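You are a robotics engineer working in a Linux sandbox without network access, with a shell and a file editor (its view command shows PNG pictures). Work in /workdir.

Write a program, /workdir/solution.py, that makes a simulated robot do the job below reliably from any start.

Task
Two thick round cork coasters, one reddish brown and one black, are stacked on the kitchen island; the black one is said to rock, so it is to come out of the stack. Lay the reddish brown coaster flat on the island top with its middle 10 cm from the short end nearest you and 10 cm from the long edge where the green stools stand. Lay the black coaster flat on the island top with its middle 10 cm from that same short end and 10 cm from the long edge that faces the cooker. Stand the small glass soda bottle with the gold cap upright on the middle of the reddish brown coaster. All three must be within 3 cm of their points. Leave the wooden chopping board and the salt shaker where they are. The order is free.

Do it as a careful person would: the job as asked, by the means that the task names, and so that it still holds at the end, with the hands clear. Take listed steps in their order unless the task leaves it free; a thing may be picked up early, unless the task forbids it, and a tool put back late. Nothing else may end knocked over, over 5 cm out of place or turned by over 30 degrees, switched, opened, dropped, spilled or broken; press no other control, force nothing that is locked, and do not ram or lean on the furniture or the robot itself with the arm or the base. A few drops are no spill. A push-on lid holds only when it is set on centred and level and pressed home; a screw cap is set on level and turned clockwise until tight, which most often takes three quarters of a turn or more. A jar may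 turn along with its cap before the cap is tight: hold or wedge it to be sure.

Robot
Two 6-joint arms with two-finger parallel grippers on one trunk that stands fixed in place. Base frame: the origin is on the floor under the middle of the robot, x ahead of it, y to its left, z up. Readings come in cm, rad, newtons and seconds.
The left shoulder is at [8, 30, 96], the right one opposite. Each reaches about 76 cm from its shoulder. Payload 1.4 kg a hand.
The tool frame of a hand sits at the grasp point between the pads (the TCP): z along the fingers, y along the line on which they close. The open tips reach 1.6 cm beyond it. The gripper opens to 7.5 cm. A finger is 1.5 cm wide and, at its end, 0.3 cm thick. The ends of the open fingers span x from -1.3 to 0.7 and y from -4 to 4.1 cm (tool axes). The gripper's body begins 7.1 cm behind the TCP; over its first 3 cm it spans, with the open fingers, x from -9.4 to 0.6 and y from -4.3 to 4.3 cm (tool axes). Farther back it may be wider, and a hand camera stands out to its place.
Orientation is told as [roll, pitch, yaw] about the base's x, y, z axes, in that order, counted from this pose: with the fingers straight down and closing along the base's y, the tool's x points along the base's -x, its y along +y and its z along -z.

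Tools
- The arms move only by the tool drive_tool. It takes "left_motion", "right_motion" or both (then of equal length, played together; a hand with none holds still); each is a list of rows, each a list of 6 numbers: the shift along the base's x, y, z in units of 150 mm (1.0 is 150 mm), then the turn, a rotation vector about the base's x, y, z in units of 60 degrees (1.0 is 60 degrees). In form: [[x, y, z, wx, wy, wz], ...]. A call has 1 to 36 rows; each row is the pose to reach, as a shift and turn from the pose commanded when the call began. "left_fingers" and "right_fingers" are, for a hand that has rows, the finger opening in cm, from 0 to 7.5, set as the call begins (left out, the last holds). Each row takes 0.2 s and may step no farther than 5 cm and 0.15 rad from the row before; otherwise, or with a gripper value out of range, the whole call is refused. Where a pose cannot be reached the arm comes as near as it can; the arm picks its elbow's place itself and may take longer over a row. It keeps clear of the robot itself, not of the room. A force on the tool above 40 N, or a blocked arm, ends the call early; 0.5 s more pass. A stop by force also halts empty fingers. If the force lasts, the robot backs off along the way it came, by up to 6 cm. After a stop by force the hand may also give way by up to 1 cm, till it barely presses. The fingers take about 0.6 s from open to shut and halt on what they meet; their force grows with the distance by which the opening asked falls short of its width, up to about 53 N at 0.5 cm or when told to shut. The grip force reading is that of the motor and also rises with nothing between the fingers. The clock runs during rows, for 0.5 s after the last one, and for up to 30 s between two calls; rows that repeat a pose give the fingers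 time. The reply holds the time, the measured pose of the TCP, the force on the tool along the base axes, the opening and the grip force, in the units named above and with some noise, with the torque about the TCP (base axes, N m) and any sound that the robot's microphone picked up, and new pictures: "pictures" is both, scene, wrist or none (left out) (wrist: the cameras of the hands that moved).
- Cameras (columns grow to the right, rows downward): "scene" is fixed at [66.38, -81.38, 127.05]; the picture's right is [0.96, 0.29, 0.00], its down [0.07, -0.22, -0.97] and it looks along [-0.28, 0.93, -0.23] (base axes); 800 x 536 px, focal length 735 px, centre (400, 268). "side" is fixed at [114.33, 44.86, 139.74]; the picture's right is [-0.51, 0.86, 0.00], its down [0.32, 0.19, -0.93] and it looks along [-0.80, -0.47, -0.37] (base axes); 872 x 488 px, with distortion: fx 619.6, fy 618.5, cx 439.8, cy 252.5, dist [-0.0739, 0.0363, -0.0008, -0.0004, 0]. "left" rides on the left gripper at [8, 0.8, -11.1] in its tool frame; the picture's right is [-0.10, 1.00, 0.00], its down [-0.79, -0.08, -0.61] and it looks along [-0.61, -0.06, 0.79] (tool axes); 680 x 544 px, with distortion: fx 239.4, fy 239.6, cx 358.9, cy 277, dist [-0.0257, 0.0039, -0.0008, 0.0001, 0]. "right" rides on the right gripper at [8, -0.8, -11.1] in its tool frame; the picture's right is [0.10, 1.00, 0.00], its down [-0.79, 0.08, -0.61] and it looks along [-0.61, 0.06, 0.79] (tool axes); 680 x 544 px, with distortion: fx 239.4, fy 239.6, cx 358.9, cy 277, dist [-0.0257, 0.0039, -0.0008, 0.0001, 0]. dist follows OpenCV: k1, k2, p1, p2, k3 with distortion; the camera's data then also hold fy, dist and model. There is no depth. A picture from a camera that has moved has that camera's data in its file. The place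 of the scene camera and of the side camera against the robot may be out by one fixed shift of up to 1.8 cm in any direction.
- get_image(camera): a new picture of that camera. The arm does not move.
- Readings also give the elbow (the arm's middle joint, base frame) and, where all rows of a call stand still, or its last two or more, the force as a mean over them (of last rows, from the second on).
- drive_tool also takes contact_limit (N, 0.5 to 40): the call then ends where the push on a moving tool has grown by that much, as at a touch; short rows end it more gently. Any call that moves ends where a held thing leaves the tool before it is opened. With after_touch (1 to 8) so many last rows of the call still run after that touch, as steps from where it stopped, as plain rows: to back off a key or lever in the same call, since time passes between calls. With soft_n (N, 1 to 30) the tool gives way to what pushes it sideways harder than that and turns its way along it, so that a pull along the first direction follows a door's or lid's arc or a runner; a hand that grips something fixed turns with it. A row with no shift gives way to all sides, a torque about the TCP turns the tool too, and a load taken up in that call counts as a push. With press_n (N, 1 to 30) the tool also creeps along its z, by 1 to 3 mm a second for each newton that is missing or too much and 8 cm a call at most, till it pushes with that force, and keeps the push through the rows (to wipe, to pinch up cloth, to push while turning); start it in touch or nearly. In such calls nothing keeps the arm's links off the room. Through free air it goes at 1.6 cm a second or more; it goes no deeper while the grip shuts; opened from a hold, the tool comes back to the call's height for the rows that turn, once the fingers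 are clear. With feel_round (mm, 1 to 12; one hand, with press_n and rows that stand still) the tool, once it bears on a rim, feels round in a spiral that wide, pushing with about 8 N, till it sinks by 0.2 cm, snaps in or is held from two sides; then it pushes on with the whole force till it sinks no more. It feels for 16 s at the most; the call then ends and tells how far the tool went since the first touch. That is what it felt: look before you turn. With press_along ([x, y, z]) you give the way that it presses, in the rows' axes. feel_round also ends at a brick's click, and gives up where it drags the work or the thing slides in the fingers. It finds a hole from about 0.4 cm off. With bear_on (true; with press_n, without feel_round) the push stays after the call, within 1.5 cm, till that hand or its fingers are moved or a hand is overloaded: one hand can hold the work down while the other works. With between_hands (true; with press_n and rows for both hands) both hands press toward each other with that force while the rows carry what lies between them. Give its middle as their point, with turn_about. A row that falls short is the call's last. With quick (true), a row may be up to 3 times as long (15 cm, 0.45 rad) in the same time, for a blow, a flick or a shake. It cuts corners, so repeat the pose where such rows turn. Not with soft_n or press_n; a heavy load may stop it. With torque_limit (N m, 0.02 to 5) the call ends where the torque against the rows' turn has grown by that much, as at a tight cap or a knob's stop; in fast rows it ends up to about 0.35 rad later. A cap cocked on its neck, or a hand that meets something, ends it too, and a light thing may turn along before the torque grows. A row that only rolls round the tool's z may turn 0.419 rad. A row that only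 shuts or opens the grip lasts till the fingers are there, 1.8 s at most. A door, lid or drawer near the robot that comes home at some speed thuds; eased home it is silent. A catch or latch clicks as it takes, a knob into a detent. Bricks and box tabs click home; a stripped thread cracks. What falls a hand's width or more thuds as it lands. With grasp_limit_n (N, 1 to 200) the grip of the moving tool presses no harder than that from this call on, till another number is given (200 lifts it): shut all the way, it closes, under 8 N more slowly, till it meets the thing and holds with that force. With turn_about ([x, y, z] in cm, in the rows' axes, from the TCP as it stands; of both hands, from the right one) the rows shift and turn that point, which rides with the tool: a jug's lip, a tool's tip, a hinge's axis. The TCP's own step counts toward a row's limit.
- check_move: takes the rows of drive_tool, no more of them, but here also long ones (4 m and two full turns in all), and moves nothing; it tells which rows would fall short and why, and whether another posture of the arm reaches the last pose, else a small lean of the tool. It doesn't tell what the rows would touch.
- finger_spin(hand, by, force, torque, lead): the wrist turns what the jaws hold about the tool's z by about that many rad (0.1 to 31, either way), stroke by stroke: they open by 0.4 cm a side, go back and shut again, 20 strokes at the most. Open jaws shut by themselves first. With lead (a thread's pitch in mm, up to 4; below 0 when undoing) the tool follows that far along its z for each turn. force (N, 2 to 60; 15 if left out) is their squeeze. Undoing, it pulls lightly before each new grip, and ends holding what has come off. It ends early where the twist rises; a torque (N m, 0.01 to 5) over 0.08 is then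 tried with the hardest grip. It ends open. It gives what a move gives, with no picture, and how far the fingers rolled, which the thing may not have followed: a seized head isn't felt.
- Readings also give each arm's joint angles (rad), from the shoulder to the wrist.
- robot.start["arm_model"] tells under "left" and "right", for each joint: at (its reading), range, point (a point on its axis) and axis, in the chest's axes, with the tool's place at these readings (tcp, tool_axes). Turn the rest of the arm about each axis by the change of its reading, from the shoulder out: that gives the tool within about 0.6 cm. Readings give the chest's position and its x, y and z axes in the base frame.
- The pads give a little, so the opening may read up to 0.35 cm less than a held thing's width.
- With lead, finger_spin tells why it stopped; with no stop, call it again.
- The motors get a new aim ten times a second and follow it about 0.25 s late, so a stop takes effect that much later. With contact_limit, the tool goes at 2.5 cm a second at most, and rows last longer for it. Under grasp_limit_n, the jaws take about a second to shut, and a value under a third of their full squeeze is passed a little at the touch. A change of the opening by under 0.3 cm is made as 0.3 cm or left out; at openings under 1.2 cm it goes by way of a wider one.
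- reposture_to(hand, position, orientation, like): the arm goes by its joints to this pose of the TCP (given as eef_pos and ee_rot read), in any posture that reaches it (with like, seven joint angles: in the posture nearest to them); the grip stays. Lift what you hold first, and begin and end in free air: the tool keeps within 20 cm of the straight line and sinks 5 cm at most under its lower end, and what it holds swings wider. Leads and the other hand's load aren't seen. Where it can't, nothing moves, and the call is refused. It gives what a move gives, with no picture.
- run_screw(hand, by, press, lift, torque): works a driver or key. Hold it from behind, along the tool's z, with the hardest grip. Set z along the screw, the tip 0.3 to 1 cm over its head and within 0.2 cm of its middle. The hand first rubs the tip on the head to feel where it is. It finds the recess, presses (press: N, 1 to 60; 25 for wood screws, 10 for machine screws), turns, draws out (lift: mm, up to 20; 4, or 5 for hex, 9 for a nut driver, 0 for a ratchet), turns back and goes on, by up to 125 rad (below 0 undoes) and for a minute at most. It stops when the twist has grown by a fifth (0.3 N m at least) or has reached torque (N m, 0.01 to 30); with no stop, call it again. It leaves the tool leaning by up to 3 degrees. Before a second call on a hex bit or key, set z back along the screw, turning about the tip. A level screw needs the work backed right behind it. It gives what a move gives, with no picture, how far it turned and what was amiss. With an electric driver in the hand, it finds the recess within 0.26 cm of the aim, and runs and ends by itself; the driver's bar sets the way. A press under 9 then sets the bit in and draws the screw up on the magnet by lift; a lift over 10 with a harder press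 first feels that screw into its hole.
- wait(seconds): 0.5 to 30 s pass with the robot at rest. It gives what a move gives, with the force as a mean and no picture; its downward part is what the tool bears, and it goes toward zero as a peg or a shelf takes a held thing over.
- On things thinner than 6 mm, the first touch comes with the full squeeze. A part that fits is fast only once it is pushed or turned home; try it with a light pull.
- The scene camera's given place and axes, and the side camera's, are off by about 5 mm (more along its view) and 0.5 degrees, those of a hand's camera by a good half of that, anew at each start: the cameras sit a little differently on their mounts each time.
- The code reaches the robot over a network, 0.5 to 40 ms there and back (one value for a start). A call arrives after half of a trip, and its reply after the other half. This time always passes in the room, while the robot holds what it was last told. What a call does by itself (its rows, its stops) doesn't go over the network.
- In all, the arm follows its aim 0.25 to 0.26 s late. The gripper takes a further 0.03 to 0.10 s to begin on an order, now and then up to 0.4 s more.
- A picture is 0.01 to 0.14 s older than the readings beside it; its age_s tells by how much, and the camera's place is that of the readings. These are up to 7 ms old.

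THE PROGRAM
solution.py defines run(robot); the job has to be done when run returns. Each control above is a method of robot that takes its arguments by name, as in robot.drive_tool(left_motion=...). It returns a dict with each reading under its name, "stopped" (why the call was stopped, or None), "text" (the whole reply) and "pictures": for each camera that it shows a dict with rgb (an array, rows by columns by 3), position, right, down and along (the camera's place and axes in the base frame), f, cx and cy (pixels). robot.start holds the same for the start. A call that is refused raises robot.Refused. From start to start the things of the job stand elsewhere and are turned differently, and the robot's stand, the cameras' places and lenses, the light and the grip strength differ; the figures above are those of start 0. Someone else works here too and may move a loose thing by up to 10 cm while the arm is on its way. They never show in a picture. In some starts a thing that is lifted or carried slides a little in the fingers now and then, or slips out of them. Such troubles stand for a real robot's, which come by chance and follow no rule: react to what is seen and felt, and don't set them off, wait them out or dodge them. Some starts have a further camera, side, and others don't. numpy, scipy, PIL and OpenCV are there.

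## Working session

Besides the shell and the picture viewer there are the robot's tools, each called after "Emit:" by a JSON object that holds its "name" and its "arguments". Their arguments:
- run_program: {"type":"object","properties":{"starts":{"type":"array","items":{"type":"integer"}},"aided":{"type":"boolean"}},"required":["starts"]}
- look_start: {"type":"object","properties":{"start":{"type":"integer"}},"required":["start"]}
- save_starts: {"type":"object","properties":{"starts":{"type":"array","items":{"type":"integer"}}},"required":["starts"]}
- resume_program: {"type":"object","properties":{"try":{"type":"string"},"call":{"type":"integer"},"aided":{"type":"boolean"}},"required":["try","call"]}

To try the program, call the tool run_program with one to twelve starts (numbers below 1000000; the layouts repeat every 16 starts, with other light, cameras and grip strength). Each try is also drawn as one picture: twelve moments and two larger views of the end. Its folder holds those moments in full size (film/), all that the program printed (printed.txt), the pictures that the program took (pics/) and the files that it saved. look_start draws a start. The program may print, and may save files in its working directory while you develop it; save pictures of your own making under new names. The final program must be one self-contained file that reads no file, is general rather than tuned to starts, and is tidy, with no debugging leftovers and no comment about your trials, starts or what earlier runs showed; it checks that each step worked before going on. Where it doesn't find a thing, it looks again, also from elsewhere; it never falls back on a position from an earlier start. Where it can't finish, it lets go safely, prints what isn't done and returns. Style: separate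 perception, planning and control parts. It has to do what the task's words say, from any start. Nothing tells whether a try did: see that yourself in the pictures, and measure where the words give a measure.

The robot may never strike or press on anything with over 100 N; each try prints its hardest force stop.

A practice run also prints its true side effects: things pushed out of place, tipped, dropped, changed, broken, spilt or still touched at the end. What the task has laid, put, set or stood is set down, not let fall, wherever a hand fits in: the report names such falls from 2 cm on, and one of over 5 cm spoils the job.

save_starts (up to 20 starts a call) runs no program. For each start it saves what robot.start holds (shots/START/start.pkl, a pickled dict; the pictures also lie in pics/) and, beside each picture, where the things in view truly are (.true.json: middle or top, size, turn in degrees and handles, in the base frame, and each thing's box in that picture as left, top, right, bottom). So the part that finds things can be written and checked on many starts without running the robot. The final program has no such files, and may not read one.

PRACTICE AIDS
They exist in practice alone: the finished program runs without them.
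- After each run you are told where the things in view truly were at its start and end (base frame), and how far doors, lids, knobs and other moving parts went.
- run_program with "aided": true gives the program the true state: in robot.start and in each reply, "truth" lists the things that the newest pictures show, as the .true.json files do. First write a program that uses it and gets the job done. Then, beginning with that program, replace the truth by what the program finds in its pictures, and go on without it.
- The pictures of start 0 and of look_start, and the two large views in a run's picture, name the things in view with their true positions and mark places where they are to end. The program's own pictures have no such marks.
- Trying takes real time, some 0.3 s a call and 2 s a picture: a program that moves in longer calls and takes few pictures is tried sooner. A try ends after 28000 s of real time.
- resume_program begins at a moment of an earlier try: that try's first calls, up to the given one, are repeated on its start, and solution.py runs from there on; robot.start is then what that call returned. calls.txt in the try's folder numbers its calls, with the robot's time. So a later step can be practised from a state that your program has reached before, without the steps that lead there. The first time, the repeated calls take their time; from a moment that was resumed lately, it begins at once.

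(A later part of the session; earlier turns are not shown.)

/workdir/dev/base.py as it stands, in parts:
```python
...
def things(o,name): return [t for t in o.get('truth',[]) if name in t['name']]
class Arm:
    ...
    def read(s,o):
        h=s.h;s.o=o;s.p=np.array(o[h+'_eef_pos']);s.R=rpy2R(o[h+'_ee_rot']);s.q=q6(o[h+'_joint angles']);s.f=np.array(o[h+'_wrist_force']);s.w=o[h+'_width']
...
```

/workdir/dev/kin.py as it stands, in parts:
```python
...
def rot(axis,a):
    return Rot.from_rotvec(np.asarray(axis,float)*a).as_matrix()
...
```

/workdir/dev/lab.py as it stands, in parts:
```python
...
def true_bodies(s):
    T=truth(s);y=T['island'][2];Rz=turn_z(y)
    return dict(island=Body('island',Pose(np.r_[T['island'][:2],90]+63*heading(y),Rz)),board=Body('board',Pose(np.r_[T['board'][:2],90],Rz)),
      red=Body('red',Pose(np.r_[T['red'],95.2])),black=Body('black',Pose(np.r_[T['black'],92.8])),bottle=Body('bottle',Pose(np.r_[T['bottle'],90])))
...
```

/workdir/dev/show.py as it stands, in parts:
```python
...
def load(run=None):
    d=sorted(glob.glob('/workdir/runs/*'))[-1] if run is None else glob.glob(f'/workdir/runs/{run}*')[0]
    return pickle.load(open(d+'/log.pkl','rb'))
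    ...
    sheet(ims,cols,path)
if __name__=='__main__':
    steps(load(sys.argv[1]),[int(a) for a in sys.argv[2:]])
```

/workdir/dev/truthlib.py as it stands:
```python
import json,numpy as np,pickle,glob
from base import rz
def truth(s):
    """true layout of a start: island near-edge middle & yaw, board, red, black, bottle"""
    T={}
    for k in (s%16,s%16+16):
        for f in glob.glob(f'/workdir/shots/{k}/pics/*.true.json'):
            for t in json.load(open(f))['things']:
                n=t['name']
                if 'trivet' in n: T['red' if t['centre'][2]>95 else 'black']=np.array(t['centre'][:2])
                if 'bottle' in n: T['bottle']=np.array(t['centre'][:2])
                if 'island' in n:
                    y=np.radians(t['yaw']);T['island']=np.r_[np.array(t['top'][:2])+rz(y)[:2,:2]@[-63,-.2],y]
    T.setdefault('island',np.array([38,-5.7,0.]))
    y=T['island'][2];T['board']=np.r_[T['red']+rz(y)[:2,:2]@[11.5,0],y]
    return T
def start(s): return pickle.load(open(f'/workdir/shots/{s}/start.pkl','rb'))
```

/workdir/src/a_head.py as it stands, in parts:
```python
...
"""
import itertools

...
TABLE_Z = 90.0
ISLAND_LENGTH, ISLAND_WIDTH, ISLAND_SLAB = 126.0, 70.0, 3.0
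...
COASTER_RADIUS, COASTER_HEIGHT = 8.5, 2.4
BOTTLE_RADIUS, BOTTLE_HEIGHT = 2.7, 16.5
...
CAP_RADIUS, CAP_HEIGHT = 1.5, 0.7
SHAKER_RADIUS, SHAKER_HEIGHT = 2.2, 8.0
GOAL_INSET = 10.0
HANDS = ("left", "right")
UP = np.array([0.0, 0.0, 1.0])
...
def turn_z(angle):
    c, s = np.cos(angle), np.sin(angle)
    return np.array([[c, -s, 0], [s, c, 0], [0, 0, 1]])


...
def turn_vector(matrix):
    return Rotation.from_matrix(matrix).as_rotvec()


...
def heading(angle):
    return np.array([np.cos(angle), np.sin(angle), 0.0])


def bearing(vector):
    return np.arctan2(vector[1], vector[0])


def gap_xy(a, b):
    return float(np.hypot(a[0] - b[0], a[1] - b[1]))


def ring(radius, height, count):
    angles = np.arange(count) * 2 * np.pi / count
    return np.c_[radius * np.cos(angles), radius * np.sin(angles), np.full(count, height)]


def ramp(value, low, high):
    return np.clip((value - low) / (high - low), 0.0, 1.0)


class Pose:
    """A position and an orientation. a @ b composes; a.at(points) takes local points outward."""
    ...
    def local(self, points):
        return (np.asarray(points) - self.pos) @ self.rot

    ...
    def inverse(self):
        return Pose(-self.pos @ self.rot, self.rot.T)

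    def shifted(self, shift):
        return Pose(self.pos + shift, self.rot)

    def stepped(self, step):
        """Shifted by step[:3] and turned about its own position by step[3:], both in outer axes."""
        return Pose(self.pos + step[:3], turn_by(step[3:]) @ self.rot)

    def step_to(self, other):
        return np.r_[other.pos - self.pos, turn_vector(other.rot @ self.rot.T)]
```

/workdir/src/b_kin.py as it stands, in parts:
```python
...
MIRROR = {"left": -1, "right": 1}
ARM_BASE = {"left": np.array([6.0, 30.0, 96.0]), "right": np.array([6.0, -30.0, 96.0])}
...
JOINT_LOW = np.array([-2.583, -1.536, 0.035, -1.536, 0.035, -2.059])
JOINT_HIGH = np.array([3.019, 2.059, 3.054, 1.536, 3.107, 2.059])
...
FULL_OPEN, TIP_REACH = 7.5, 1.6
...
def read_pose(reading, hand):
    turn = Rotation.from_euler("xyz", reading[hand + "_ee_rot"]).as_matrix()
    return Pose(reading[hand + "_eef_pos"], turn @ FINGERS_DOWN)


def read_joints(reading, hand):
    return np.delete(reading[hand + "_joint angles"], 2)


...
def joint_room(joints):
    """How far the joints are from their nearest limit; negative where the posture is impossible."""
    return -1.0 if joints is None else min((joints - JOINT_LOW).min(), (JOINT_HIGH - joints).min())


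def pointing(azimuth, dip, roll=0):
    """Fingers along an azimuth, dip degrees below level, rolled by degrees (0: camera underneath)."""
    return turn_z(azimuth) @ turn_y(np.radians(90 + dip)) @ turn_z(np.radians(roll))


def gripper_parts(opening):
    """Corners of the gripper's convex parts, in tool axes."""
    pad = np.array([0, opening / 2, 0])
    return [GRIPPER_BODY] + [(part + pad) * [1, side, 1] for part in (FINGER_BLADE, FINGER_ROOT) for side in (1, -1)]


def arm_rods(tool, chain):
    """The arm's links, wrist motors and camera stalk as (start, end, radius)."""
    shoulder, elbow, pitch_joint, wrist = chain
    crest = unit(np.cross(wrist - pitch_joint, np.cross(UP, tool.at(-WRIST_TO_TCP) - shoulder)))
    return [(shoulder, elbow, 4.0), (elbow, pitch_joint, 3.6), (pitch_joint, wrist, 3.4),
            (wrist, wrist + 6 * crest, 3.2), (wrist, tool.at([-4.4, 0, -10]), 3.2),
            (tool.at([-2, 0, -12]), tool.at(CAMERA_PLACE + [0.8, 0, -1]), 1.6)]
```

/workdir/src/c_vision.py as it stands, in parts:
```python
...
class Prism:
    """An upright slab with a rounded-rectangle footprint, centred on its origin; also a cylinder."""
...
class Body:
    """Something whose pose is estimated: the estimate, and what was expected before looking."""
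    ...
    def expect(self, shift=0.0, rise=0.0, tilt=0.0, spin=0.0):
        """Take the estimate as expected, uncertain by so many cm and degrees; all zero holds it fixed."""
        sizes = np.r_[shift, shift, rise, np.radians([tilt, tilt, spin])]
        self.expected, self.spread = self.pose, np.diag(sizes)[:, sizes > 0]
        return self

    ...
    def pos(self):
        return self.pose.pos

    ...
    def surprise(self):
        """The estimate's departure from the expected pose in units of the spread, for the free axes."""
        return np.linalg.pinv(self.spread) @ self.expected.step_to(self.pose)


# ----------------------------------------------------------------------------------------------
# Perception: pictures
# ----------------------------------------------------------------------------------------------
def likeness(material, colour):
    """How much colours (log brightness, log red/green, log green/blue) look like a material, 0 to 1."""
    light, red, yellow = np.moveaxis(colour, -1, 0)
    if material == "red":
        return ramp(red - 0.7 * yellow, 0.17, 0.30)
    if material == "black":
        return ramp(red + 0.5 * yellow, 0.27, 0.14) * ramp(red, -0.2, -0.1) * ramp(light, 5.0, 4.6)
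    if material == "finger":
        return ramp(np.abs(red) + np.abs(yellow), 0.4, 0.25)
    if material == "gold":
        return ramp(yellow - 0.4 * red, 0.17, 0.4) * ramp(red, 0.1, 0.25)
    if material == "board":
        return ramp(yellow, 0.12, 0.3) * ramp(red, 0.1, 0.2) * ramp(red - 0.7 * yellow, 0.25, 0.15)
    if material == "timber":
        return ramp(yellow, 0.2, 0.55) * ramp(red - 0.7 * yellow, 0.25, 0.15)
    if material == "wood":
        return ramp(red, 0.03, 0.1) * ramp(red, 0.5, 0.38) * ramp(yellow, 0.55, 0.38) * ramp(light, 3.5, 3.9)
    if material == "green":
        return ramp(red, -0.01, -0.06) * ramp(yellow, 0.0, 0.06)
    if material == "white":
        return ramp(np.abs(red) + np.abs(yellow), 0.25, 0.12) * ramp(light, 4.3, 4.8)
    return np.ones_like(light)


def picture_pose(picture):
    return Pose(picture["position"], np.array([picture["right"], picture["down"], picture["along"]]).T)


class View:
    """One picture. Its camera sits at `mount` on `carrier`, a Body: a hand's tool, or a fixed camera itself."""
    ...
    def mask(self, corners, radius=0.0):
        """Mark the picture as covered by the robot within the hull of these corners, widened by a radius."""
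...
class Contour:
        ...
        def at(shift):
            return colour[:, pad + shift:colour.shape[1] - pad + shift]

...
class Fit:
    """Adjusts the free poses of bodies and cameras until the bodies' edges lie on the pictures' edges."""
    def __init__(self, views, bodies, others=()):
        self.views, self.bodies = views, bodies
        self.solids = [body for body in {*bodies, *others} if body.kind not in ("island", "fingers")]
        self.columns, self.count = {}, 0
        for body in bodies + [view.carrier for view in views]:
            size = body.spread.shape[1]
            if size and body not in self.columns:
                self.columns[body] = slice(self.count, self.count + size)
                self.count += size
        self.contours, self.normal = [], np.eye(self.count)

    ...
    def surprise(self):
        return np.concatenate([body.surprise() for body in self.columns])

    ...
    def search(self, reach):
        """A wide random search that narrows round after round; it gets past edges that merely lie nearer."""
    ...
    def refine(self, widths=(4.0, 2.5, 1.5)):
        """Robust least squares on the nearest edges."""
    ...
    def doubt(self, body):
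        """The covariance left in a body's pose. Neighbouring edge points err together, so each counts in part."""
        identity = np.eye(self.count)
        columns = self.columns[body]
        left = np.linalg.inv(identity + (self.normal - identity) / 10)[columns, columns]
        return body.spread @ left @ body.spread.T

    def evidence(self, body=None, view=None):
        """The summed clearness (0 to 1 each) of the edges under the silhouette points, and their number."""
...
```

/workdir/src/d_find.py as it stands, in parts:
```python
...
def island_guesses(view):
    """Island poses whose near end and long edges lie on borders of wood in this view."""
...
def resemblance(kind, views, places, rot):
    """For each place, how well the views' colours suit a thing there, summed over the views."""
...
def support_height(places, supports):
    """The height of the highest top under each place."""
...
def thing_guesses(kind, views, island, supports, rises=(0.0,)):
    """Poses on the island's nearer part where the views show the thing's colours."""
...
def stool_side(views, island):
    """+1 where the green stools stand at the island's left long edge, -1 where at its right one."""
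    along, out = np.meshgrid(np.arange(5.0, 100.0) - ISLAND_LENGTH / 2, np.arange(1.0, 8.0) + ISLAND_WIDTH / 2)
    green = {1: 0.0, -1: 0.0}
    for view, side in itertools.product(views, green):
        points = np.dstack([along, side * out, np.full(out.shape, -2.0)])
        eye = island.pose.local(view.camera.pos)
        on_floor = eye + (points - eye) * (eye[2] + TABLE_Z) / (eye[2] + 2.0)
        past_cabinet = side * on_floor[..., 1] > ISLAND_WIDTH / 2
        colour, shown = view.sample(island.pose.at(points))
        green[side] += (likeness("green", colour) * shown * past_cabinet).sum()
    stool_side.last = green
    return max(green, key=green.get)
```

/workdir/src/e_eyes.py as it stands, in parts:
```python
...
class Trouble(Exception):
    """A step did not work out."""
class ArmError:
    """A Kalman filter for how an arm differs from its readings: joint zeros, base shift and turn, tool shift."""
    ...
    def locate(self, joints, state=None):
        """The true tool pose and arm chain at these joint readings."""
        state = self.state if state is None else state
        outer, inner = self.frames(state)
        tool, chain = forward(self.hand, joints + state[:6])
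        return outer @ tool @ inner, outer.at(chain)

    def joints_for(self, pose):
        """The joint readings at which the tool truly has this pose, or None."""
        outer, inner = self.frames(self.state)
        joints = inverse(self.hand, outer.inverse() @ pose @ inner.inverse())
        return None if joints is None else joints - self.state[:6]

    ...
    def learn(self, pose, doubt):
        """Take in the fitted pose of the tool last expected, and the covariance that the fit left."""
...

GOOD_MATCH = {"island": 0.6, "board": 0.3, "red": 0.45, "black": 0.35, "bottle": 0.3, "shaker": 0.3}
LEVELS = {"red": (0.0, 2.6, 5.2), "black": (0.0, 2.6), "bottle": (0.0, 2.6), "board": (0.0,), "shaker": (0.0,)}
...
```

```bash
cd /workdir && python3 - <<'E'
p='src/d_find.py';s=open(p).read()
s=s.replace("    stool_side.last = green\n","").replace("np.arange(5.0, 100.0) - ISLAND_LENGTH / 2","np.arange(5.0, 70.0) - ISLAND_LENGTH / 2")
open(p,'w').write(s)
p='src/c_vision.py';s=open(p).read()
s=s.replace("return ramp(red, -0.01, -0.06) * ramp(yellow, 0.0, 0.06)","return ramp(red, 0.02, -0.05) * ramp(yellow, 0.0, 0.06)")
s=s.replace("        self.solids = [body for body in {*bodies, *others} if","        self.solids = [body for body in dict.fromkeys([*bodies, *others]) if")
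open(p,'w').write(s)
p='src/e_eyes.py';s=open(p).read()
a=s.index("GOOD_MATCH =")
s=s[:a]+'''GOOD_MATCH = {"island": 0.6, "board": 0.3, "red": 0.35, "black": 0.25, "bottle": 0.5, "shaker": 0.35}
# What each thing may stand on; in this order they are searched for.
SUPPORTS = {"board": (), "red": ("board", "black"), "black": ("board",), "bottle": ("board", "black", "red"),
            "shaker": ()}
JOB_THINGS = ("red", "black", "bottle")


class Eyes:
    """Takes pictures and keeps from them the poses of the things and the errors of the arms."""

    def __init__(self, robot):
        self.robot, self.reading = robot, robot.start
        self.errors = {hand: ArmError(hand) for hand in HANDS}
        pictures = robot.start["pictures"]
        self.fixed = {name: Body(name, picture_pose(pictures[name])) for name in pictures if name not in HANDS}
        self.cameras = (*HANDS, *self.fixed)
        self.mounts = {}
        self.things = {}
        self.stool_side = 1

    def photograph(self, names):
        self.reading = self.robot.wait(seconds=0.5)
        views = []
        for name in names:
            picture = self.robot.get_image(camera=name)["pictures"][name]
            if name in self.fixed:
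                view = View(picture, self.fixed[name].expect(0.15, 0.15, 0.1, 0.1), Pose())
            else:
                if name not in self.mounts:
                    self.mounts[name] = self.measure_mount(picture, read_pose(self.reading, name))
                view = View(picture, self.errors[name].expect(read_joints(self.reading, name)), self.mounts[name])
            self.mask_robot(view)
            views.append(view)
        return views

    @staticmethod
    def measure_mount(picture, tool):
        """Where a hand's camera sits on its tool, from the outline of the open fingers."""
        camera = Body("camera", tool.inverse() @ picture_pose(picture)).expect(0.3, 0.3, 0.3, 0.3)
        fit = Fit([View(picture, camera, Pose())], [Body("fingers", Pose())]).search(24).refine()
        return camera.pose if fit.match() > 0.3 else camera.expected

    def mask_robot(self, view):
        for hand in HANDS:
            tool, chain = self.errors[hand].locate(read_joints(self.reading, hand))
            for part in gripper_parts(self.reading[hand + "_width"]):
                view.mask(tool.at(part))
            for start, end, radius in arm_rods(tool, chain) if view.carrier.kind != hand else ():
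                view.mask(np.array([start, end]), radius + 0.8)

    def learn_arms(self, fit):
        for view in fit.views:
            if view.carrier.kind in HANDS and fit.match(view=view) > 0.3:
                self.errors[view.carrier.kind].learn(view.carrier.pose, fit.doubt(view.carrier))

    @staticmethod
    def align(view, bodies):
        """Find a camera's pose against fixed bodies, from several beginnings where it is much in doubt."""
        carrier, random = view.carrier, np.random.default_rng(0)
        expected, options = carrier.expected, []
        doubtful = np.abs(carrier.spread[3:]).max() > np.radians(1) or np.abs(carrier.spread[:3]).max() > 1
        for attempt in range(10 if doubtful else 1):
            carrier.pose = expected.stepped(carrier.spread @ random.normal(0, 1.2, 6) * (attempt > 0))
            carrier.expected = carrier.pose
            fit = Fit([view], [body.expect() for body in bodies]).search(40 if doubtful else 20).search(12)
            carrier.expected = expected
            fit.refine()
            options.append((fit.evidence()[0] - (fit.surprise() ** 2).sum(), carrier.pose))
            if fit.match() > 0.7:
                break
        carrier.pose = max(options, key=lambda option: option[0])[1]

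    def find_island(self, views):
        """Try the guesses of all views, and keep the one that suits the hands' pictures best."""
        hand_views = [view for view in views if view.carrier.kind in HANDS]
        options = []
        for pose in [pose for view in views for pose in island_guesses(view)]:
            if any(gap_xy(pose.pos, island.pos) < 3 and match > 0.85 for _, match, island, _ in options):
                continue
            island = Body("island", pose)
            for view in hand_views:
                self.align(view, [island])
            fit = Fit(hand_views, [island.expect(5.0, 0, 0, 5.0)]).refine()
            merit = fit.evidence()[0] * fit.match() - 2 * (fit.surprise() ** 2).sum()
            match = min(fit.match(view=view) for view in hand_views)
            options.append((merit, match, island, [view.carrier.pose for view in hand_views]))
        _, match, island, poses = max(options, key=lambda option: option[0])
        if match > GOOD_MATCH["island"]:
            for view, pose in zip(hand_views, poses):
                view.carrier.pose = pose
            self.things["island"] = island.expect()
            self.stool_side = stool_side(hand_views, island)
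        return "island" in self.things

    def supports(self, kind):
        return [self.things[other] for other in SUPPORTS[kind] if other in self.things]

    def rest(self, body):
        """Put the estimate level on what is under it, if it lies nearly so."""
        height = support_height(body.pos, self.supports(body.kind))
        if abs(body.pos[2] - height) < 1.0 and body.tilt < 5:
            body.pose = Pose([*body.pos[:2], height], turn_z(bearing(body.pose.rot[:, 0])))

    def fit_alone(self, body, views, reach):
        """Fit one body while the cameras and all else stay as they are."""
        spreads = [view.carrier.spread for view in views]
        for view in views:
            view.carrier.spread = np.zeros((6, 0))
        others = [other for other in self.things.values() if other.kind != body.kind]
        fit = Fit(views, [body], others).search(reach).search(10).refine()
        for view, spread in zip(views, spreads):
            view.carrier.spread = spread
        return fit

    def find(self, kind, views):
        """Search the island for a thing; it is forgotten where it isn't found."""
        former = self.things.pop(kind, None)
        rises = (0.0, COASTER_HEIGHT) if kind == "red" else (0.0,)
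        guesses = thing_guesses(kind, views, self.things["island"], self.supports(kind), rises)
        if kind == "black" and "red" in self.things and self.things["red"].pos[2] > TABLE_Z + 1.5:
            guesses.append(self.things["red"].pose.shifted(-COASTER_HEIGHT * UP))
        options = []
        for pose in guesses + ([former.pose] if former else []):
            body = Body(kind, pose).expect(2.0, 0.5 * (kind in ("red", "black")), 0, 8.0 * (kind == "board"))
            fit = self.fit_alone(body, views, 24)
            colours = resemblance(kind, views, body.pos[None], body.pose.rot)[0] / len(views)
            if fit.match() + 0.3 * colours > GOOD_MATCH[kind]:
                options.append((np.sqrt(fit.evidence()[0]) * (fit.match() + 0.5 * colours), body))
        if options:
            self.things[kind] = max(options, key=lambda option: option[0])[1]
            self.rest(self.things[kind])

    def polish(self, views, loose=None, island_play=0.0):
        """Fit cameras and things together."""
        for kind, body in self.things.items():
            if kind == "island":
                body.expect(island_play, 0, 0, island_play)
            elif kind == loose:
                body.expect(1.0, 1.0, 4.0)
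            else:
                body.expect(0.3 + island_play, 0, 0, (0.5 + island_play) * (kind == "board"))
        return Fit(views, list(self.things.values())).refine()

    def survey(self):
        """Find what isn't known yet, with all cameras; the first time, that includes the cameras' own errors."""
        if "island" in self.things:
            return self.look(*self.cameras)
        views = self.photograph(self.cameras)
        if self.find_island(views):
            for kind in ("board", "red", "black"):
                self.find(kind, views[:len(HANDS)])
            for view in views[len(HANDS):]:
                view.carrier.expect(1.3, 1.3, 0.5, 0.5)
                self.align(view, self.things.values())
            for kind in ("bottle", "shaker"):
                self.find(kind, views)
            for kind in set(JOB_THINGS) & set(self.things):
                self.rest(self.things[kind])
            self.learn_arms(self.polish(views, island_play=2.0))

    def follow(self, views, loose):
        """Align the cameras, follow the things of the job, and tell which things aren't where they were."""
        for view in views:
            self.align(view, [body for body in self.things.values() if body.kind != loose])
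        lost = [kind for kind in SUPPORTS if kind not in self.things]
        for kind in (kind for kind in ("board", *JOB_THINGS) if kind in self.things):
            body = self.things[kind]
            body.expect(*((1.5, 1.0, 6.0) if kind == loose else (0.8,)))
            total, count = self.fit_alone(body, views, 30 if kind == loose else 16).evidence()
            if total < GOOD_MATCH[kind] * max(count, 12):
                body.pose = body.expected
                lost += [kind] if count >= 12 and kind != loose else []
        return lost

    def look(self, *cameras, loose=None):
        """Bring all estimates up to date. `loose` names a thing that may not rest level, as in a hand."""
        views = self.photograph(cameras)
        lost = self.follow(views, loose)
        if set(lost) & set(JOB_THINGS) and len(cameras) < len(self.cameras):
            views += self.photograph([name for name in self.cameras if name not in cameras])
            lost = self.follow(views, loose)
        for kind in (kind for kind in SUPPORTS if kind in lost and len(views) == len(self.cameras)):
            self.find(kind, views)
        self.learn_arms(self.polish(views, loose))


'''
open(p,'w').write(s)
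E
cat > dev/t_surv.py <<'E'
from lab import *
class Fake:
    def __init__(s,n):
        s.L=L=pickle.load(open(f'../runs/006_start{n}/log.pkl','rb'));s.start=start(n);s.P={}
        for e in L:
            if e['tag'] in('survey','fixed'):
                for k in e['o']['pictures']: s.P[k]=e['o']
        s.now=s.P['right']
    def wait(s,seconds): return s.now
    def get_image(s,camera): return s.P[camera]
def report(E,B):
    I=E.things['island'].pose@Pose([-63,0,0]);IT=B['island'].pose@Pose([-63,0,0])
    print('   ',' '.join(f"{k}:{(I.local(b.pos)-IT.local(B[k].pos)).round(1) if k in B and k!='island' else (I.pos-IT.pos).round(1) if k=='island' else I.local(b.pos).round(0)}" for k,b in E.things.items()))
if __name__=='__main__':
  for n in map(int,sys.argv[1:] or (0,1,3,5,6,7,8,9,11,13)):
    t=time.time();F=Fake(n);E=Eyes(F);B=true_bodies(n);E.survey()
    print(n,E.stool_side,'%.1f'%(time.time()-t),end='');report(E,B)
    t=time.time();D=[]
    for e in F.L:
        if e['tag'].startswith('cal'):
            h=e['h'];F.now=F.P[h]=e['o'];q=read_joints(e['o'],h);a=E.errors[h].locate(q)[0]
            v=E.photograph([h]);lost=E.follow(v,None);f=E.polish(v);E.learn_arms(f);b=E.errors[h].locate(q)[0];d=a.step_to(b)
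            D.append('%.1f/%.1f/%.2f%s'%(np.linalg.norm(d[:3]),np.degrees(np.linalg.norm(d[3:])),f.match(),[k for k in lost if k!='shaker'] or ''))
    print('    %.1f'%(time.time()-t),' '.join(D));report(E,B)
E
cd dev && time python3 t_surv.py
```

```text
0 1 10.4    island:[-0.1 -0.2  0. ] board:[ 0.5 -0.   0. ] red:[ 0.4  0.1 -0. ] black:[ 0.4  0.1 -0. ] bottle:[ 0.7 -0.2  0. ] shaker:[44.  1.  0.]
    3.8 0.3/0.6/0.73['black'] 0.5/0.7/0.98 0.3/0.8/0.81 0.5/0.5/0.78 0.4/0.4/0.85 0.3/0.6/0.86 0.6/0.7/0.87 0.5/0.4/0.83 0.2/0.6/0.85 0.2/0.5/0.81
    island:[-0.1 -0.2  0. ] board:[ 0.2 -0.   0. ] red:[ 0.4  0.  -0. ] black:[ 0.5 -0.  -0. ] bottle:[0.9 0.1 0. ] shaker:[44.  1.  0.]
1 1 11.1    island:[-0.9  0.3  0. ] board:[ 0.4 -0.5  0. ] red:[ 0.4 -0.4 -0. ] black:[ 0.4 -0.4 -0. ] bottle:[ 0.7 -0.   0. ] shaker:[55.  0.  0.]
    3.5 0.2/0.6/0.82 0.4/0.3/0.82 0.3/0.8/0.76 0.2/0.4/0.75 0.7/1.0/0.71 1.4/0.6/0.85 0.5/0.7/0.74 0.5/0.4/0.77 0.6/0.4/0.83 0.7/1.3/0.80
    island:[-0.9  0.3  0. ] board:[0.1 0.  0. ] red:[ 0.4 -0.4 -0. ] black:[ 0.3 -0.5 -0. ] bottle:[ 0.2 -0.   0. ] shaker:[56. -0.  0.]
3 1 9.6    island:[0.2 0.3 0. ] board:[ 0.5 -0.1  0. ] red:[ 0.3 -0.1 -0. ] black:[ 0.3 -0.1 -0. ] bottle:[ 0.3 -0.   0. ] shaker:[24. 22.  0.]
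    3.8 0.6/1.1/0.82 0.5/0.4/0.79['bottle'] 0.1/0.3/0.85 0.4/0.4/0.77 0.1/0.2/0.85 0.3/0.8/0.84 0.8/1.0/0.80 0.9/0.3/0.90 1.0/0.9/0.81 0.4/0.4/0.86
    island:[0.2 0.3 0. ] board:[ 0.2 -0.4  0. ] red:[ 0.4 -0.3 -0. ] black:[ 0.3 -0.5 -0. ] bottle:[1.2 0.8 0. ] shaker:[23. 22.  0.]
5 1 8.4    island:[-1.  -0.3  0. ] board:[ 0.7 -0.5  0. ] red:[ 0.4 -0.2 -0. ] black:[ 0.5 -0.3 -0. ] bottle:[0.6 0.  0. ] shaker:[57.  0.  0.]
    3.7 0.3/0.0/0.79['black'] 0.5/0.9/0.83 0.7/0.8/0.80 0.3/0.7/0.84 0.1/0.3/0.80 0.3/0.9/0.74 0.4/0.8/0.77 0.2/1.1/0.79 0.4/0.7/0.76 0.6/0.8/0.79
    island:[-1.  -0.3  0. ] board:[-0.   0.5  0. ] red:[ 0.2  0.1 -0. ] black:[ 0.5  0.3 -0. ] bottle:[0.8 1.  0. ] shaker:[57.  1.  0.]
6 1 7.3    island:[-0.6  0.7  0. ] board:[ 0.6 -0.3  0. ] red:[ 0.3 -0.4 -0. ] black:[ 0.3 -0.3 -0. ] bottle:[ 0.4 -0.2  0. ] shaker:[48.  4.  0.]
    3.4 0.4/1.0/0.83 0.7/1.3/0.86 0.4/0.8/0.86 0.3/0.7/0.88 0.4/1.0/0.75['black'] 0.8/0.9/0.78 0.6/0.7/0.81 0.7/0.2/0.84 0.3/0.7/0.76 0.4/0.6/0.81
    island:[-0.6  0.7  0. ] board:[-0.4  0.3  0. ] red:[-0.1 -0.3 -0. ] black:[ 0.  0. -0.] bottle:[1.1 1.  0. ] shaker:[48.  4.  0.]
7 1 8.4    island:[ 0.6 -0.4  0. ] board:[0.5 0.6 0. ] red:[ 0.4  0.1 -0. ] black:[ 0.3  0.2 -0. ] bottle:[ 0.  -0.1  0. ] shaker:[44.  1.  0.]
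    3.2 0.4/0.5/0.84 0.3/0.0/0.85 0.8/0.7/0.79 0.4/0.4/0.84 0.3/0.5/0.78 0.5/0.8/0.98 0.5/0.5/0.84 0.6/0.7/0.85 0.4/0.2/0.85 0.8/0.8/0.92
    island:[ 0.6 -0.4  0. ] board:[0.2 0.5 0. ] red:[ 0.5  0.4 -0. ] black:[ 0.5  0.4 -0. ] bottle:[0.9 1.9 0. ] shaker:[45.  1.  0.]
8 1 5.5    island:[0.9 0.4 0. ] board:[0.3 0.4 0. ] red:[ 0.3  0.  -0. ] black:[ 0.2  0.1 -0. ] bottle:[0.3 0.1 0. ] shaker:[62.  1.  0.]
    3.5 0.7/1.0/0.82 1.0/0.7/0.86 0.2/0.3/0.79 0.5/0.7/0.83 0.5/0.5/0.81 0.8/1.0/0.83 0.2/0.7/0.80 0.2/0.3/0.85 0.2/0.7/0.88 0.4/0.4/0.77
    island:[0.9 0.4 0. ] board:[0.  0.3 0. ] red:[ 0.5  0.1 -0. ] black:[ 0.6  0.2 -0. ] bottle:[0.2 0.2 0. ] shaker:[62.  1.  0.]
9 1 10.9    island:[0.5 0.1 0. ] board:[ 0.5 -0.2  0. ] red:[ 0.5 -0.4 -0. ] black:[ 0.5 -0.3 -0. ] bottle:[ 0.5 -0.2  0. ] shaker:[51.  1.  0.]
    3.7 0.6/0.8/0.84['black'] 0.9/1.8/0.78 0.9/1.6/0.87 0.4/0.4/0.74 0.3/0.4/0.79 0.4/1.3/0.77['bottle'] 0.2/1.2/0.74 0.3/0.3/0.90 1.1/1.0/0.83 0.7/1.0/0.81
    island:[0.5 0.1 0. ] board:[0.1 0.2 0. ] red:[ 0.6 -0.  -0. ] black:[ 0.6  0.1 -0. ] bottle:[0.9 0.8 0. ] shaker:[51.  1.  0.]
11 1 9.4    island:[ 0.1 -0.2  0. ] board:[0.4 0.4 0. ] red:[ 0.4 -0.1  0. ] black:[0.3 0.  0. ] bottle:[0.3 0.  0. ] shaker:[43.  0.  0.]
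    3.5 0.4/0.3/0.87 0.4/0.6/0.82 0.2/0.2/0.71 0.4/0.2/0.84 0.1/0.4/0.85 0.1/0.7/0.84 0.8/0.7/0.83 0.3/0.4/0.79 0.2/0.5/0.80 0.5/0.6/0.82
    island:[ 0.1 -0.2  0. ] board:[0.5 0.4 0. ] red:[0.4 0.  0. ] black:[0.4 0.  0. ] bottle:[1.1 0.9 0. ] shaker:[43.  0.  0.]
13 1 8.8    island:[-0.9 -0.7  0. ] board:[0.3 0.1 0. ] red:[ 0.3 -0.1 -0. ] black:[ 0.3  0.  -0. ] bottle:[ 0.2 -0.1  0. ] shaker:[55.  1.  0.]
    3.7 0.3/0.6/0.79 0.2/0.2/0.79 0.3/0.3/0.63 0.4/0.5/0.84 0.7/0.6/0.68 0.4/1.3/0.76 0.5/0.3/0.95 0.6/0.5/0.95 1.0/0.4/0.79 0.3/0.2/0.81
    island:[-0.9 -0.7  0. ] board:[ 0.8 -0.1  0. ] red:[ 0.4 -0.  -0. ] black:[ 0.5 -0.  -0. ] bottle:[0.6 0.2 0. ] shaker:[56.  1.  0.]
real	2m6.194s
user	3m16.790s
sys	0m0.549s
```

```bash
cd /workdir && python3 - <<'E'
p='src/e_eyes.py';s=open(p).read()
old=s[s.index("            body = self.things[kind]\n            body.expect(*("):s.index("        return lost\n")]
new='''            body = self.things[kind]
            for spread, reach in (((0.7, 0.7, 4.0), 20), ((2.0, 1.5, 8.0), 40)) if kind == loose else (((0.3,), 8), ((1.5,), 24)):
                total, count = self.fit_alone(body.expect(*spread), views, reach).evidence()
                if total >= GOOD_MATCH[kind] * max(count, 12):
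                    break
                body.pose = body.expected
            else:
                lost += [kind] if count >= 12 and kind != loose else []
'''
s=s.replace(old,new)
s=s.replace('''            if fit.match() + 0.3 * colours > GOOD_MATCH[kind]:''','''            within = any(other.gap(body.pos + 1.2 * UP) < 0.5 for other in self.things.values())
            if fit.match() + 0.3 * colours > GOOD_MATCH[kind] and not within:''')
open(p,'w').write(s)
p='src/a_head.py';s=open(p).read()
s=s.replace("SHAKER_RADIUS, SHAKER_HEIGHT = 2.2, 8.0","SHAKER_RADIUS, SHAKER_HEIGHT = 2.05, 8.0")
s+='''
    def toward(self, other, share):
        return self.stepped(share * self.step_to(other))


'''
s=s.replace('''turn_vector(other.rot @ self.rot.T)]


\n    def toward''','''turn_vector(other.rot @ self.rot.T)]

    def toward''')
open(p,'w').write(s)
E
tail -12 src/a_head.py
cat > src/f_plan.py <<'E'
# ----------------------------------------------------------------------------------------------
# Planning: room to move
# ----------------------------------------------------------------------------------------------
CABINET = Prism(ISLAND_LENGTH, ISLAND_WIDTH, 0.3, -TABLE_Z, 0, 10.0)
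STOOLS = Prism(ISLAND_LENGTH - 16, 24, 8.0, -TABLE_Z, 0.5, 10.0)
ROBOT_BEAM = Prism(20, 80, 1.0, 80, 89.5, 10.0)
ROBOT_POLE = (np.array([0.0, 0.0, 90.0]), np.array([0.0, 0.0, 170.0]), 4.0)
EXTRA_ROOM = {"bottle": 1.5, "shaker": 1.5}
LOAD_POINTS = {"bottle": np.r_[ring(BOTTLE_RADIUS, 0, 10), ring(BOTTLE_RADIUS, 7, 8), ring(CAP_RADIUS, 16, 3)]}
LOAD_POINTS["red"] = LOAD_POINTS["black"] = np.r_[ring(COASTER_RADIUS, 0, 24), ring(5, 0, 8), ring(0, 0, 1),
                                                  ring(COASTER_RADIUS, COASTER_HEIGHT, 24)]
MIN_JOINT_ROOM = 0.05


def rod_gap(points, start, end, radius):
    share = np.clip((points - start) @ (end - start) / ((end - start) @ (end - start)), 0, 1)
    return np.linalg.norm(points - start - share[:, None] * (end - start), axis=1) - radius


class Room:
    """The space as one arm has it: what it can reach, and how near it comes to anything."""

    def __init__(self, eyes, hand):
        self.hand, self.error = hand, eyes.errors[hand]
        self.solids = {"beam": (ROBOT_BEAM, Pose())}
        for kind, body in eyes.things.items():
            self.solids[kind] = (CABINET if kind == "island" else body.shape, body.pose)
        if "island" in eyes.things:
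            self.solids["stools"] = (STOOLS, eyes.things["island"].pose @ Pose([0, eyes.stool_side * ISLAND_WIDTH / 2, 0]))
        other = HANDS[1 - HANDS.index(hand)]
        tool, chain = eyes.errors[other].locate(read_joints(eyes.reading, other))
        self.rods = arm_rods(tool, chain) + [(tool.at([-4.4, 0, -8]), tool.at([-1, 0, -3]), 8.0), ROBOT_POLE]
        self.rods = [(start, end, radius + 2.0) for start, end, radius in self.rods]

    def gap(self, points, ignore=()):
        """The distance of each point from the nearest obstacle."""
        gaps = [shape.gap(pose.local(points)) - EXTRA_ROOM.get(kind, 0)
                for kind, (shape, pose) in self.solids.items() if kind not in ignore]
        return np.min(gaps + [rod_gap(points, *rod) for rod in self.rods], axis=0)

    def clearance(self, joints, opening, ignore=()):
        """How near gripper and arm come to an obstacle; the fingers may come near the things to ignore."""
        tool, chain = self.error.locate(joints)
        fingers = tool.at(gripper_points(round(opening, 1)))
        rods = arm_rods(tool, chain)[1:]
        points = np.concatenate([np.linspace(start, end, 6) for start, end, _ in rods])
        radii = np.repeat([radius for _, _, radius in rods], 6)
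        own_base = rod_gap(points[12:], ARM_BASE[self.hand] - 8 * UP, chain[0], 4.5) - radii[12:]
        return min(self.gap(fingers, ignore).min(), (self.gap(points, ignore) - radii).min(), own_base.min())

    def ease(self, poses):
        """The least joint room over these tool poses."""
        return min(joint_room(self.error.joints_for(pose)) for pose in poses)

    def least_clearance(self, poses, opening, ignore=()):
        return min(self.clearance(self.error.joints_for(pose), opening, ignore) for pose in poses)

    def route(self, start, goal, opening):
        """Joint waypoints from start to goal that keep clear: direct, or over one or two waypoints."""
        start_room, goal_room = (min(3.0, self.clearance(end, opening)) - 0.3 for end in (start, goal))

        def clear(points):
            legs = [np.linspace(a, b, int(np.abs(a - b).max() / 0.05) + 2) for a, b in zip(points, points[1:])]
            path = np.concatenate(legs)
            for joints in path[np.argsort(np.arange(len(path)) % 6, kind="stable")]:
                needed = min(2.7, start_room + 4 * np.abs(joints - start).max(), goal_room + 4 * np.abs(joints - goal).max())
                if self.clearance(joints, opening) < needed:
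                    return False
            return True

        def raised(joints, height):
            lifted = self.error.joints_for(self.error.locate(joints)[0].shifted(height * UP))
            return joints if lifted is None else np.clip(lifted, JOINT_LOW, JOINT_HIGH)

        random = np.random.default_rng(0)
        detours = [[]] + [[raised(start, a), raised(goal, b)] for a, b in itertools.product((0, 6, 12, 20), repeat=2)]
        for size in np.linspace(0.2, 0.8, 150):
            middle = np.clip((start + goal) / 2 + random.normal(0, size, 6) * [0.7, 0.7, 0.7, 1, 0.6, 0.6], JOINT_LOW + 0.1, JOINT_HIGH - 0.1)
            detours.append([raised(start, random.choice([0, 8])), middle, raised(goal, random.choice([0, 8]))])
        for detour in detours:
            if clear([start, *detour, goal]):
                return [*detour, goal]
        raise Trouble(f"the {self.hand} arm has no free way")

    def carry_path(self, kind, grip, start, end, opening):
        """Tool poses that take a held thing from above start to above end, no higher than it has to be."""
        first, last = start @ grip, end @ grip
        count = int(max(np.linalg.norm(last.pos - first.pos) / 2, np.linalg.norm(first.step_to(last)[3:]) / 0.08)) + 2
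        path, heights = [], []
        for share in np.linspace(0, 1, count):
            rot = start.toward(end, share).rot
            tool = Pose(first.toward(last, share).pos - rot @ grip.pos, rot)
            low = (tool @ grip).at(LOAD_POINTS[kind])[:, 2].min()
            for rise in np.arange(TABLE_Z + 1.5 - low, 25, 0.5):
                lifted = tool.shifted(rise * UP)
                joints = self.error.joints_for(lifted)
                if (joint_room(joints) > 0.02 and self.gap((lifted @ grip).at(LOAD_POINTS[kind]), [kind]).min() > 1.45
                        and self.clearance(joints, opening, [kind]) > 1.5):
                    break
            else:
                return None
            path.append(tool)
            heights.append(lifted.pos[2])
        heights = [max(height - 0.8 * max(0, abs(index - other) - 1) for other, height in enumerate(heights))
                   for index in range(count)]
        path = [Pose([*tool.pos[:2], height], tool.rot) for tool, height in zip(path, heights)]
        return path if self.ease(path) > 0 else None


# ----------------------------------------------------------------------------------------------
# Planning: ways to take and set down the things
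# ----------------------------------------------------------------------------------------------
PINCH_OPENING, RELEASE_OPENING = 5.2, 4.6
NECK_HEIGHT = 13.8
AZIMUTHS = np.radians(np.arange(-90, 91, 5))


def lower_tip_at(tip, azimuth, dip, roll, opening):
    """The tool pose with fingers closing vertically that has the lower finger's pad end at this point."""
    rot = pointing(azimuth, dip, roll)
    return Pose(tip - rot @ [0, -np.sign(roll) * opening / 2, TIP_REACH], rot)


class RimPinch:
    """Taking a coaster by a part of its rim that overhangs, one finger under it and one over it."""
    opening = PINCH_OPENING

    def __init__(self, kind, hand, azimuth, roll, dip=0):
        self.kind, self.hand, self.azimuth, self.roll, self.dip = kind, hand, azimuth, roll, dip
        self.depth = 0.0

    def overhang(self, room):
        """How deep a fingertip can go under the rim."""
        way = heading(self.azimuth)
        depths = np.arange(0, 3.05, 0.1)
        tips = room.solids[self.kind][1].pos - 0.9 * UP + np.outer(depths - COASTER_RADIUS, way)
        free = np.min([room.gap(tips + side * np.cross(UP, way), [self.kind]) for side in (-0.6, 0.6)], axis=0) > 0.05
        return depths[-1] if free.all() else depths[np.argmin(free)] - 0.1

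    def aim(self, room):
        """Work out the tool's poses for the coaster as it lies now."""
        self.depth = min(self.overhang(room), 2.4)
        way = heading(self.azimuth)
        rim = room.solids[self.kind][1].pos - COASTER_RADIUS * way

        def pose(depth, height, dip=self.dip):
            return lower_tip_at(rim + depth * way + height * UP, self.azimuth, dip, self.roll, self.opening)

        self.hover, self.ready, self.close = pose(-5, 6), pose(-3.5, -0.9), pose(-0.8, -0.9)
        self.inside, self.hold = pose(self.depth, -0.9), pose(self.depth + 0.1, -0.1, min(self.dip, 5))
        self.lifted = pose(self.depth, 1.5, 2)
        self.poses = [self.hover, self.ready, self.inside, self.hold, self.lifted]
        return self

    def grip(self):
        """The pose that the coaster will have in the tool."""
        level = Pose(rot=pointing(0, 0, self.roll)).inverse()
        return level @ Pose([COASTER_RADIUS + TIP_REACH - self.depth, 0, -COASTER_HEIGHT / 2])

    def set_downs(self, goal, grip):
        return [RimRelease(goal, azimuth, self.roll, grip) for azimuth in AZIMUTHS]


class RimRelease:
    """Laying a pinched coaster down: far edge first, then the near edge rides down on the lower finger."""
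    opening = RELEASE_OPENING

    def __init__(self, goal, azimuth, roll, grip):
        self.azimuth, way = azimuth, heading(azimuth)
        turned = Pose(rot=pointing(azimuth, 12, roll))
        coaster = turned @ grip
        shift = goal - coaster.pos
        shift[2] = goal[2] - coaster.at(LOAD_POINTS["red"])[:, 2].min()
        self.down = turned.shifted(shift)
        tip = self.down.at([0, -np.sign(roll) * COASTER_HEIGHT / 2, TIP_REACH])
        tip[2] = goal[2] + 0.65
        self.tipped = lower_tip_at(tip - 0.4 * way, azimuth, 32, roll, self.opening)
        self.out = self.tipped.shifted(-(COASTER_RADIUS - (goal - tip) @ way + 2.0) * way)
        self.away = self.out.shifted(6 * UP)
        self.poses = [self.down, self.tipped, self.out, self.away]


class NeckGrasp:
    """Taking the standing bottle by its neck, under the cap."""
    kind, opening = "bottle", FULL_OPEN

    def __init__(self, hand, azimuth, dip):
        self.hand, self.azimuth, self.dip = hand, azimuth, dip

    def aim(self, room):
        self.bottle = Pose(room.solids["bottle"][1].pos)
        self.hold = Pose(self.bottle.pos + NECK_HEIGHT * UP, pointing(self.azimuth, self.dip))
        way = heading(self.azimuth)
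        self.ready = self.hold.shifted(-6 * way)
        self.hover = self.hold.shifted(-11 * way + 3 * UP)
        self.lifted = self.hold.shifted(1.8 * UP - 0.8 * way)
        self.poses = [self.hover, self.ready, self.hold, self.lifted]
        return self

    def grip(self):
        return self.hold.inverse() @ self.bottle

    def set_downs(self, goal, grip):
        return [NeckRelease(goal, azimuth, grip) for azimuth in AZIMUTHS]


class NeckRelease:
    """Standing the held bottle upright on a point."""
    opening = FULL_OPEN

    def __init__(self, goal, azimuth, grip):
        self.azimuth = azimuth
        upright = Pose(goal) @ grip.inverse()
        self.down = Pose(goal, turn_z(azimuth - bearing(upright.rot[:, 2]))) @ grip.inverse()
        self.out = self.down.shifted(-5 * heading(azimuth))
        self.away = self.out.shifted(-2 * heading(azimuth) + 6 * UP)
        self.poses = [self.down, self.out, self.away]


def rank_set_downs(room, grasp, goal, grip):
    """The workable ways to set down what this grasp holds, best first, each with its merit."""
    ranked = []
    for release in grasp.set_downs(goal, grip):
        ease = room.ease(release.poses)
        if ease > MIN_JOINT_ROOM:
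            ranked.append((4 * min(ease, 0.3) - 0.3 * abs(release.azimuth - grasp.azimuth), release))
    for merit, release in sorted(ranked, key=lambda option: -option[0]):
        if room.least_clearance(release.poses, release.opening, [grasp.kind]) > -0.1:
            yield merit, release


def rank_pinches(rooms, kind):
    ranked = []
    for hand, azimuth, roll in itertools.product(HANDS, AZIMUTHS, (90, -90)):
        room = rooms[hand]
        if RimPinch(kind, hand, azimuth, roll).overhang(room) < 1.3:
            continue
        for dip in (5, 9, 13, 17, 21):
            pinch = RimPinch(kind, hand, azimuth, roll, dip).aim(room)
            ease = room.ease(pinch.poses)
            if (ease > MIN_JOINT_ROOM and room.least_clearance([pinch.hover, pinch.ready], pinch.opening) > 1.0
                    and room.least_clearance([pinch.inside.shifted(-0.8 * heading(azimuth)), pinch.lifted], pinch.opening, [kind]) > 0.7):
                ranked.append((4 * min(ease, 0.3) + 2.5 * min(pinch.depth, 2.0) - 0.02 * dip, pinch))
                break
    return sorted(ranked, key=lambda option: -option[0])


def rank_neck_grasps(rooms):
    ranked = []
    for hand, azimuth, dip in itertools.product(HANDS, AZIMUTHS, (-5, 3, 10, 18, 28, 40)):
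        room = rooms[hand]
        grasp = NeckGrasp(hand, azimuth, dip).aim(room)
        ease = room.ease(grasp.poses)
        if ease > MIN_JOINT_ROOM and room.least_clearance(grasp.poses, grasp.opening, ["bottle"]) > 1.5:
            ranked.append((4 * min(ease, 0.5) - 0.02 * abs(dip - 12), grasp))
    return sorted(ranked, key=lambda option: -option[0])


def plan_transfer(eyes, kind, goal):
    """The best grasp from which the thing can also be carried to its goal and set down, or None."""
    rooms = {hand: Room(eyes, hand) for hand in HANDS}
    grasps = rank_neck_grasps(rooms) if kind == "bottle" else rank_pinches(rooms, kind)
    options = []
    for merit, grasp in grasps[:40]:
        for release_merit, release in itertools.islice(rank_set_downs(rooms[grasp.hand], grasp, goal, grasp.grip()), 1):
            options.append((merit + release_merit, grasp, release))
    for _, grasp, release in sorted(options, key=lambda option: -option[0]):
        if rooms[grasp.hand].carry_path(kind, grasp.grip(), grasp.lifted, release.down, COASTER_HEIGHT):
            grasp.release = release
            return grasp
    return None


E
python3 - <<'E'
p='/workdir/src/b_kin.py';s=open(p).read()
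s=s.replace('''def arm_rods(''','''@functools.cache
def gripper_points(opening):
    """Points all over the gripper: its parts' corners and the middles between them."""
    return np.array([(a + b) / 2 for part in gripper_parts(opening)
                     for a, b in itertools.combinations_with_replacement(part, 2)])


def arm_rods(''')
open(p,'w').write(s)
p='/workdir/src/a_head.py';s=open(p).read()
s=s.replace("import itertools","import functools\nimport itertools")
open(p,'w').write(s)
E
cat > dev/t_plan.py <<'E'
from lab import *
PARK={h:Pose([33,-28*MIRROR[h],121],pointing(np.radians(15*MIRROR[h]),45)) for h in HANDS}
def fake(s):
    class R: start=start(s)
    E=Eyes(R);E.things=true_bodies(s);E.reading=dict(R.start)
    for h in HANDS: E.reading[h+'_joint angles']=np.insert(inverse(h,PARK[h]),2,0)
    return E
if __name__=='__main__':
  for s in map(int,sys.argv[1:] or range(16)):
    E=fake(s);I=E.things['island'].pose;G={'red':I.at([-53,25,0]),'black':I.at([-53,-25,0])};G['bottle']=G['red']+2.4*UP
    for k in JOB_THINGS:
        t=time.time();g=plan_transfer(E,k,G[k])
        if g is None: print(s,k,'NONE')
        else:
            r=Room(E,g.hand);P=r.carry_path(k,g.grip(),g.lifted,g.release.down,2.4)
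            n=[len(r.route(a,b,6)) for a,b in((inverse(g.hand,PARK[g.hand]),inverse(g.hand,g.hover)),(inverse(g.hand,g.release.away),inverse(g.hand,PARK[g.hand])))]
            print(s,k,g.hand,'az %.0f'%np.degrees(g.azimuth),'roll',getattr(g,'roll',0),'dip',g.dip,'depth %.1f'%getattr(g,'depth',0),'ease %.2f'%r.ease(g.poses),'| az %.0f ease %.2f'%(np.degrees(g.release.azimuth),r.ease(g.release.poses)),'z %.1f..%.1f'%(min(p.pos[2] for p in P),max(p.pos[2] for p in P)),n,'%.1fs'%(time.time()-t))
        E.things[k].pose=Pose(G[k])
E
cd dev && python3 t_plan.py
```

```text
    def stepped(self, step):
        """Shifted by step[:3] and turned about its own position by step[3:], both in outer axes."""
        return Pose(self.pos + step[:3], turn_by(step[3:]) @ self.rot)

    def step_to(self, other):
        return np.r_[other.pos - self.pos, turn_vector(other.rot @ self.rot.T)]

    def toward(self, other, share):
        return self.stepped(share * self.step_to(other))


0 red left az -55 roll -90 dip 17 depth 1.9 ease 0.37 | az -55 ease 0.30 z 97.4..100.3 [1, 1] 1.4sTraceback (most recent call last):
  File "/workdir/dev/t_plan.py", line 16, in <module>
    n=[len(r.route(a,b,6)) for a,b in((inverse(g.hand,PARK[g.hand]),inverse(g.hand,g.hover)),(inverse(g.hand,g.release.away),inverse(g.hand,PARK[g.hand])))]
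           ~~~~~~~^^^^^^^
  File "<string>", line 1050, in route
lab.Trouble: the left arm has no free way
```

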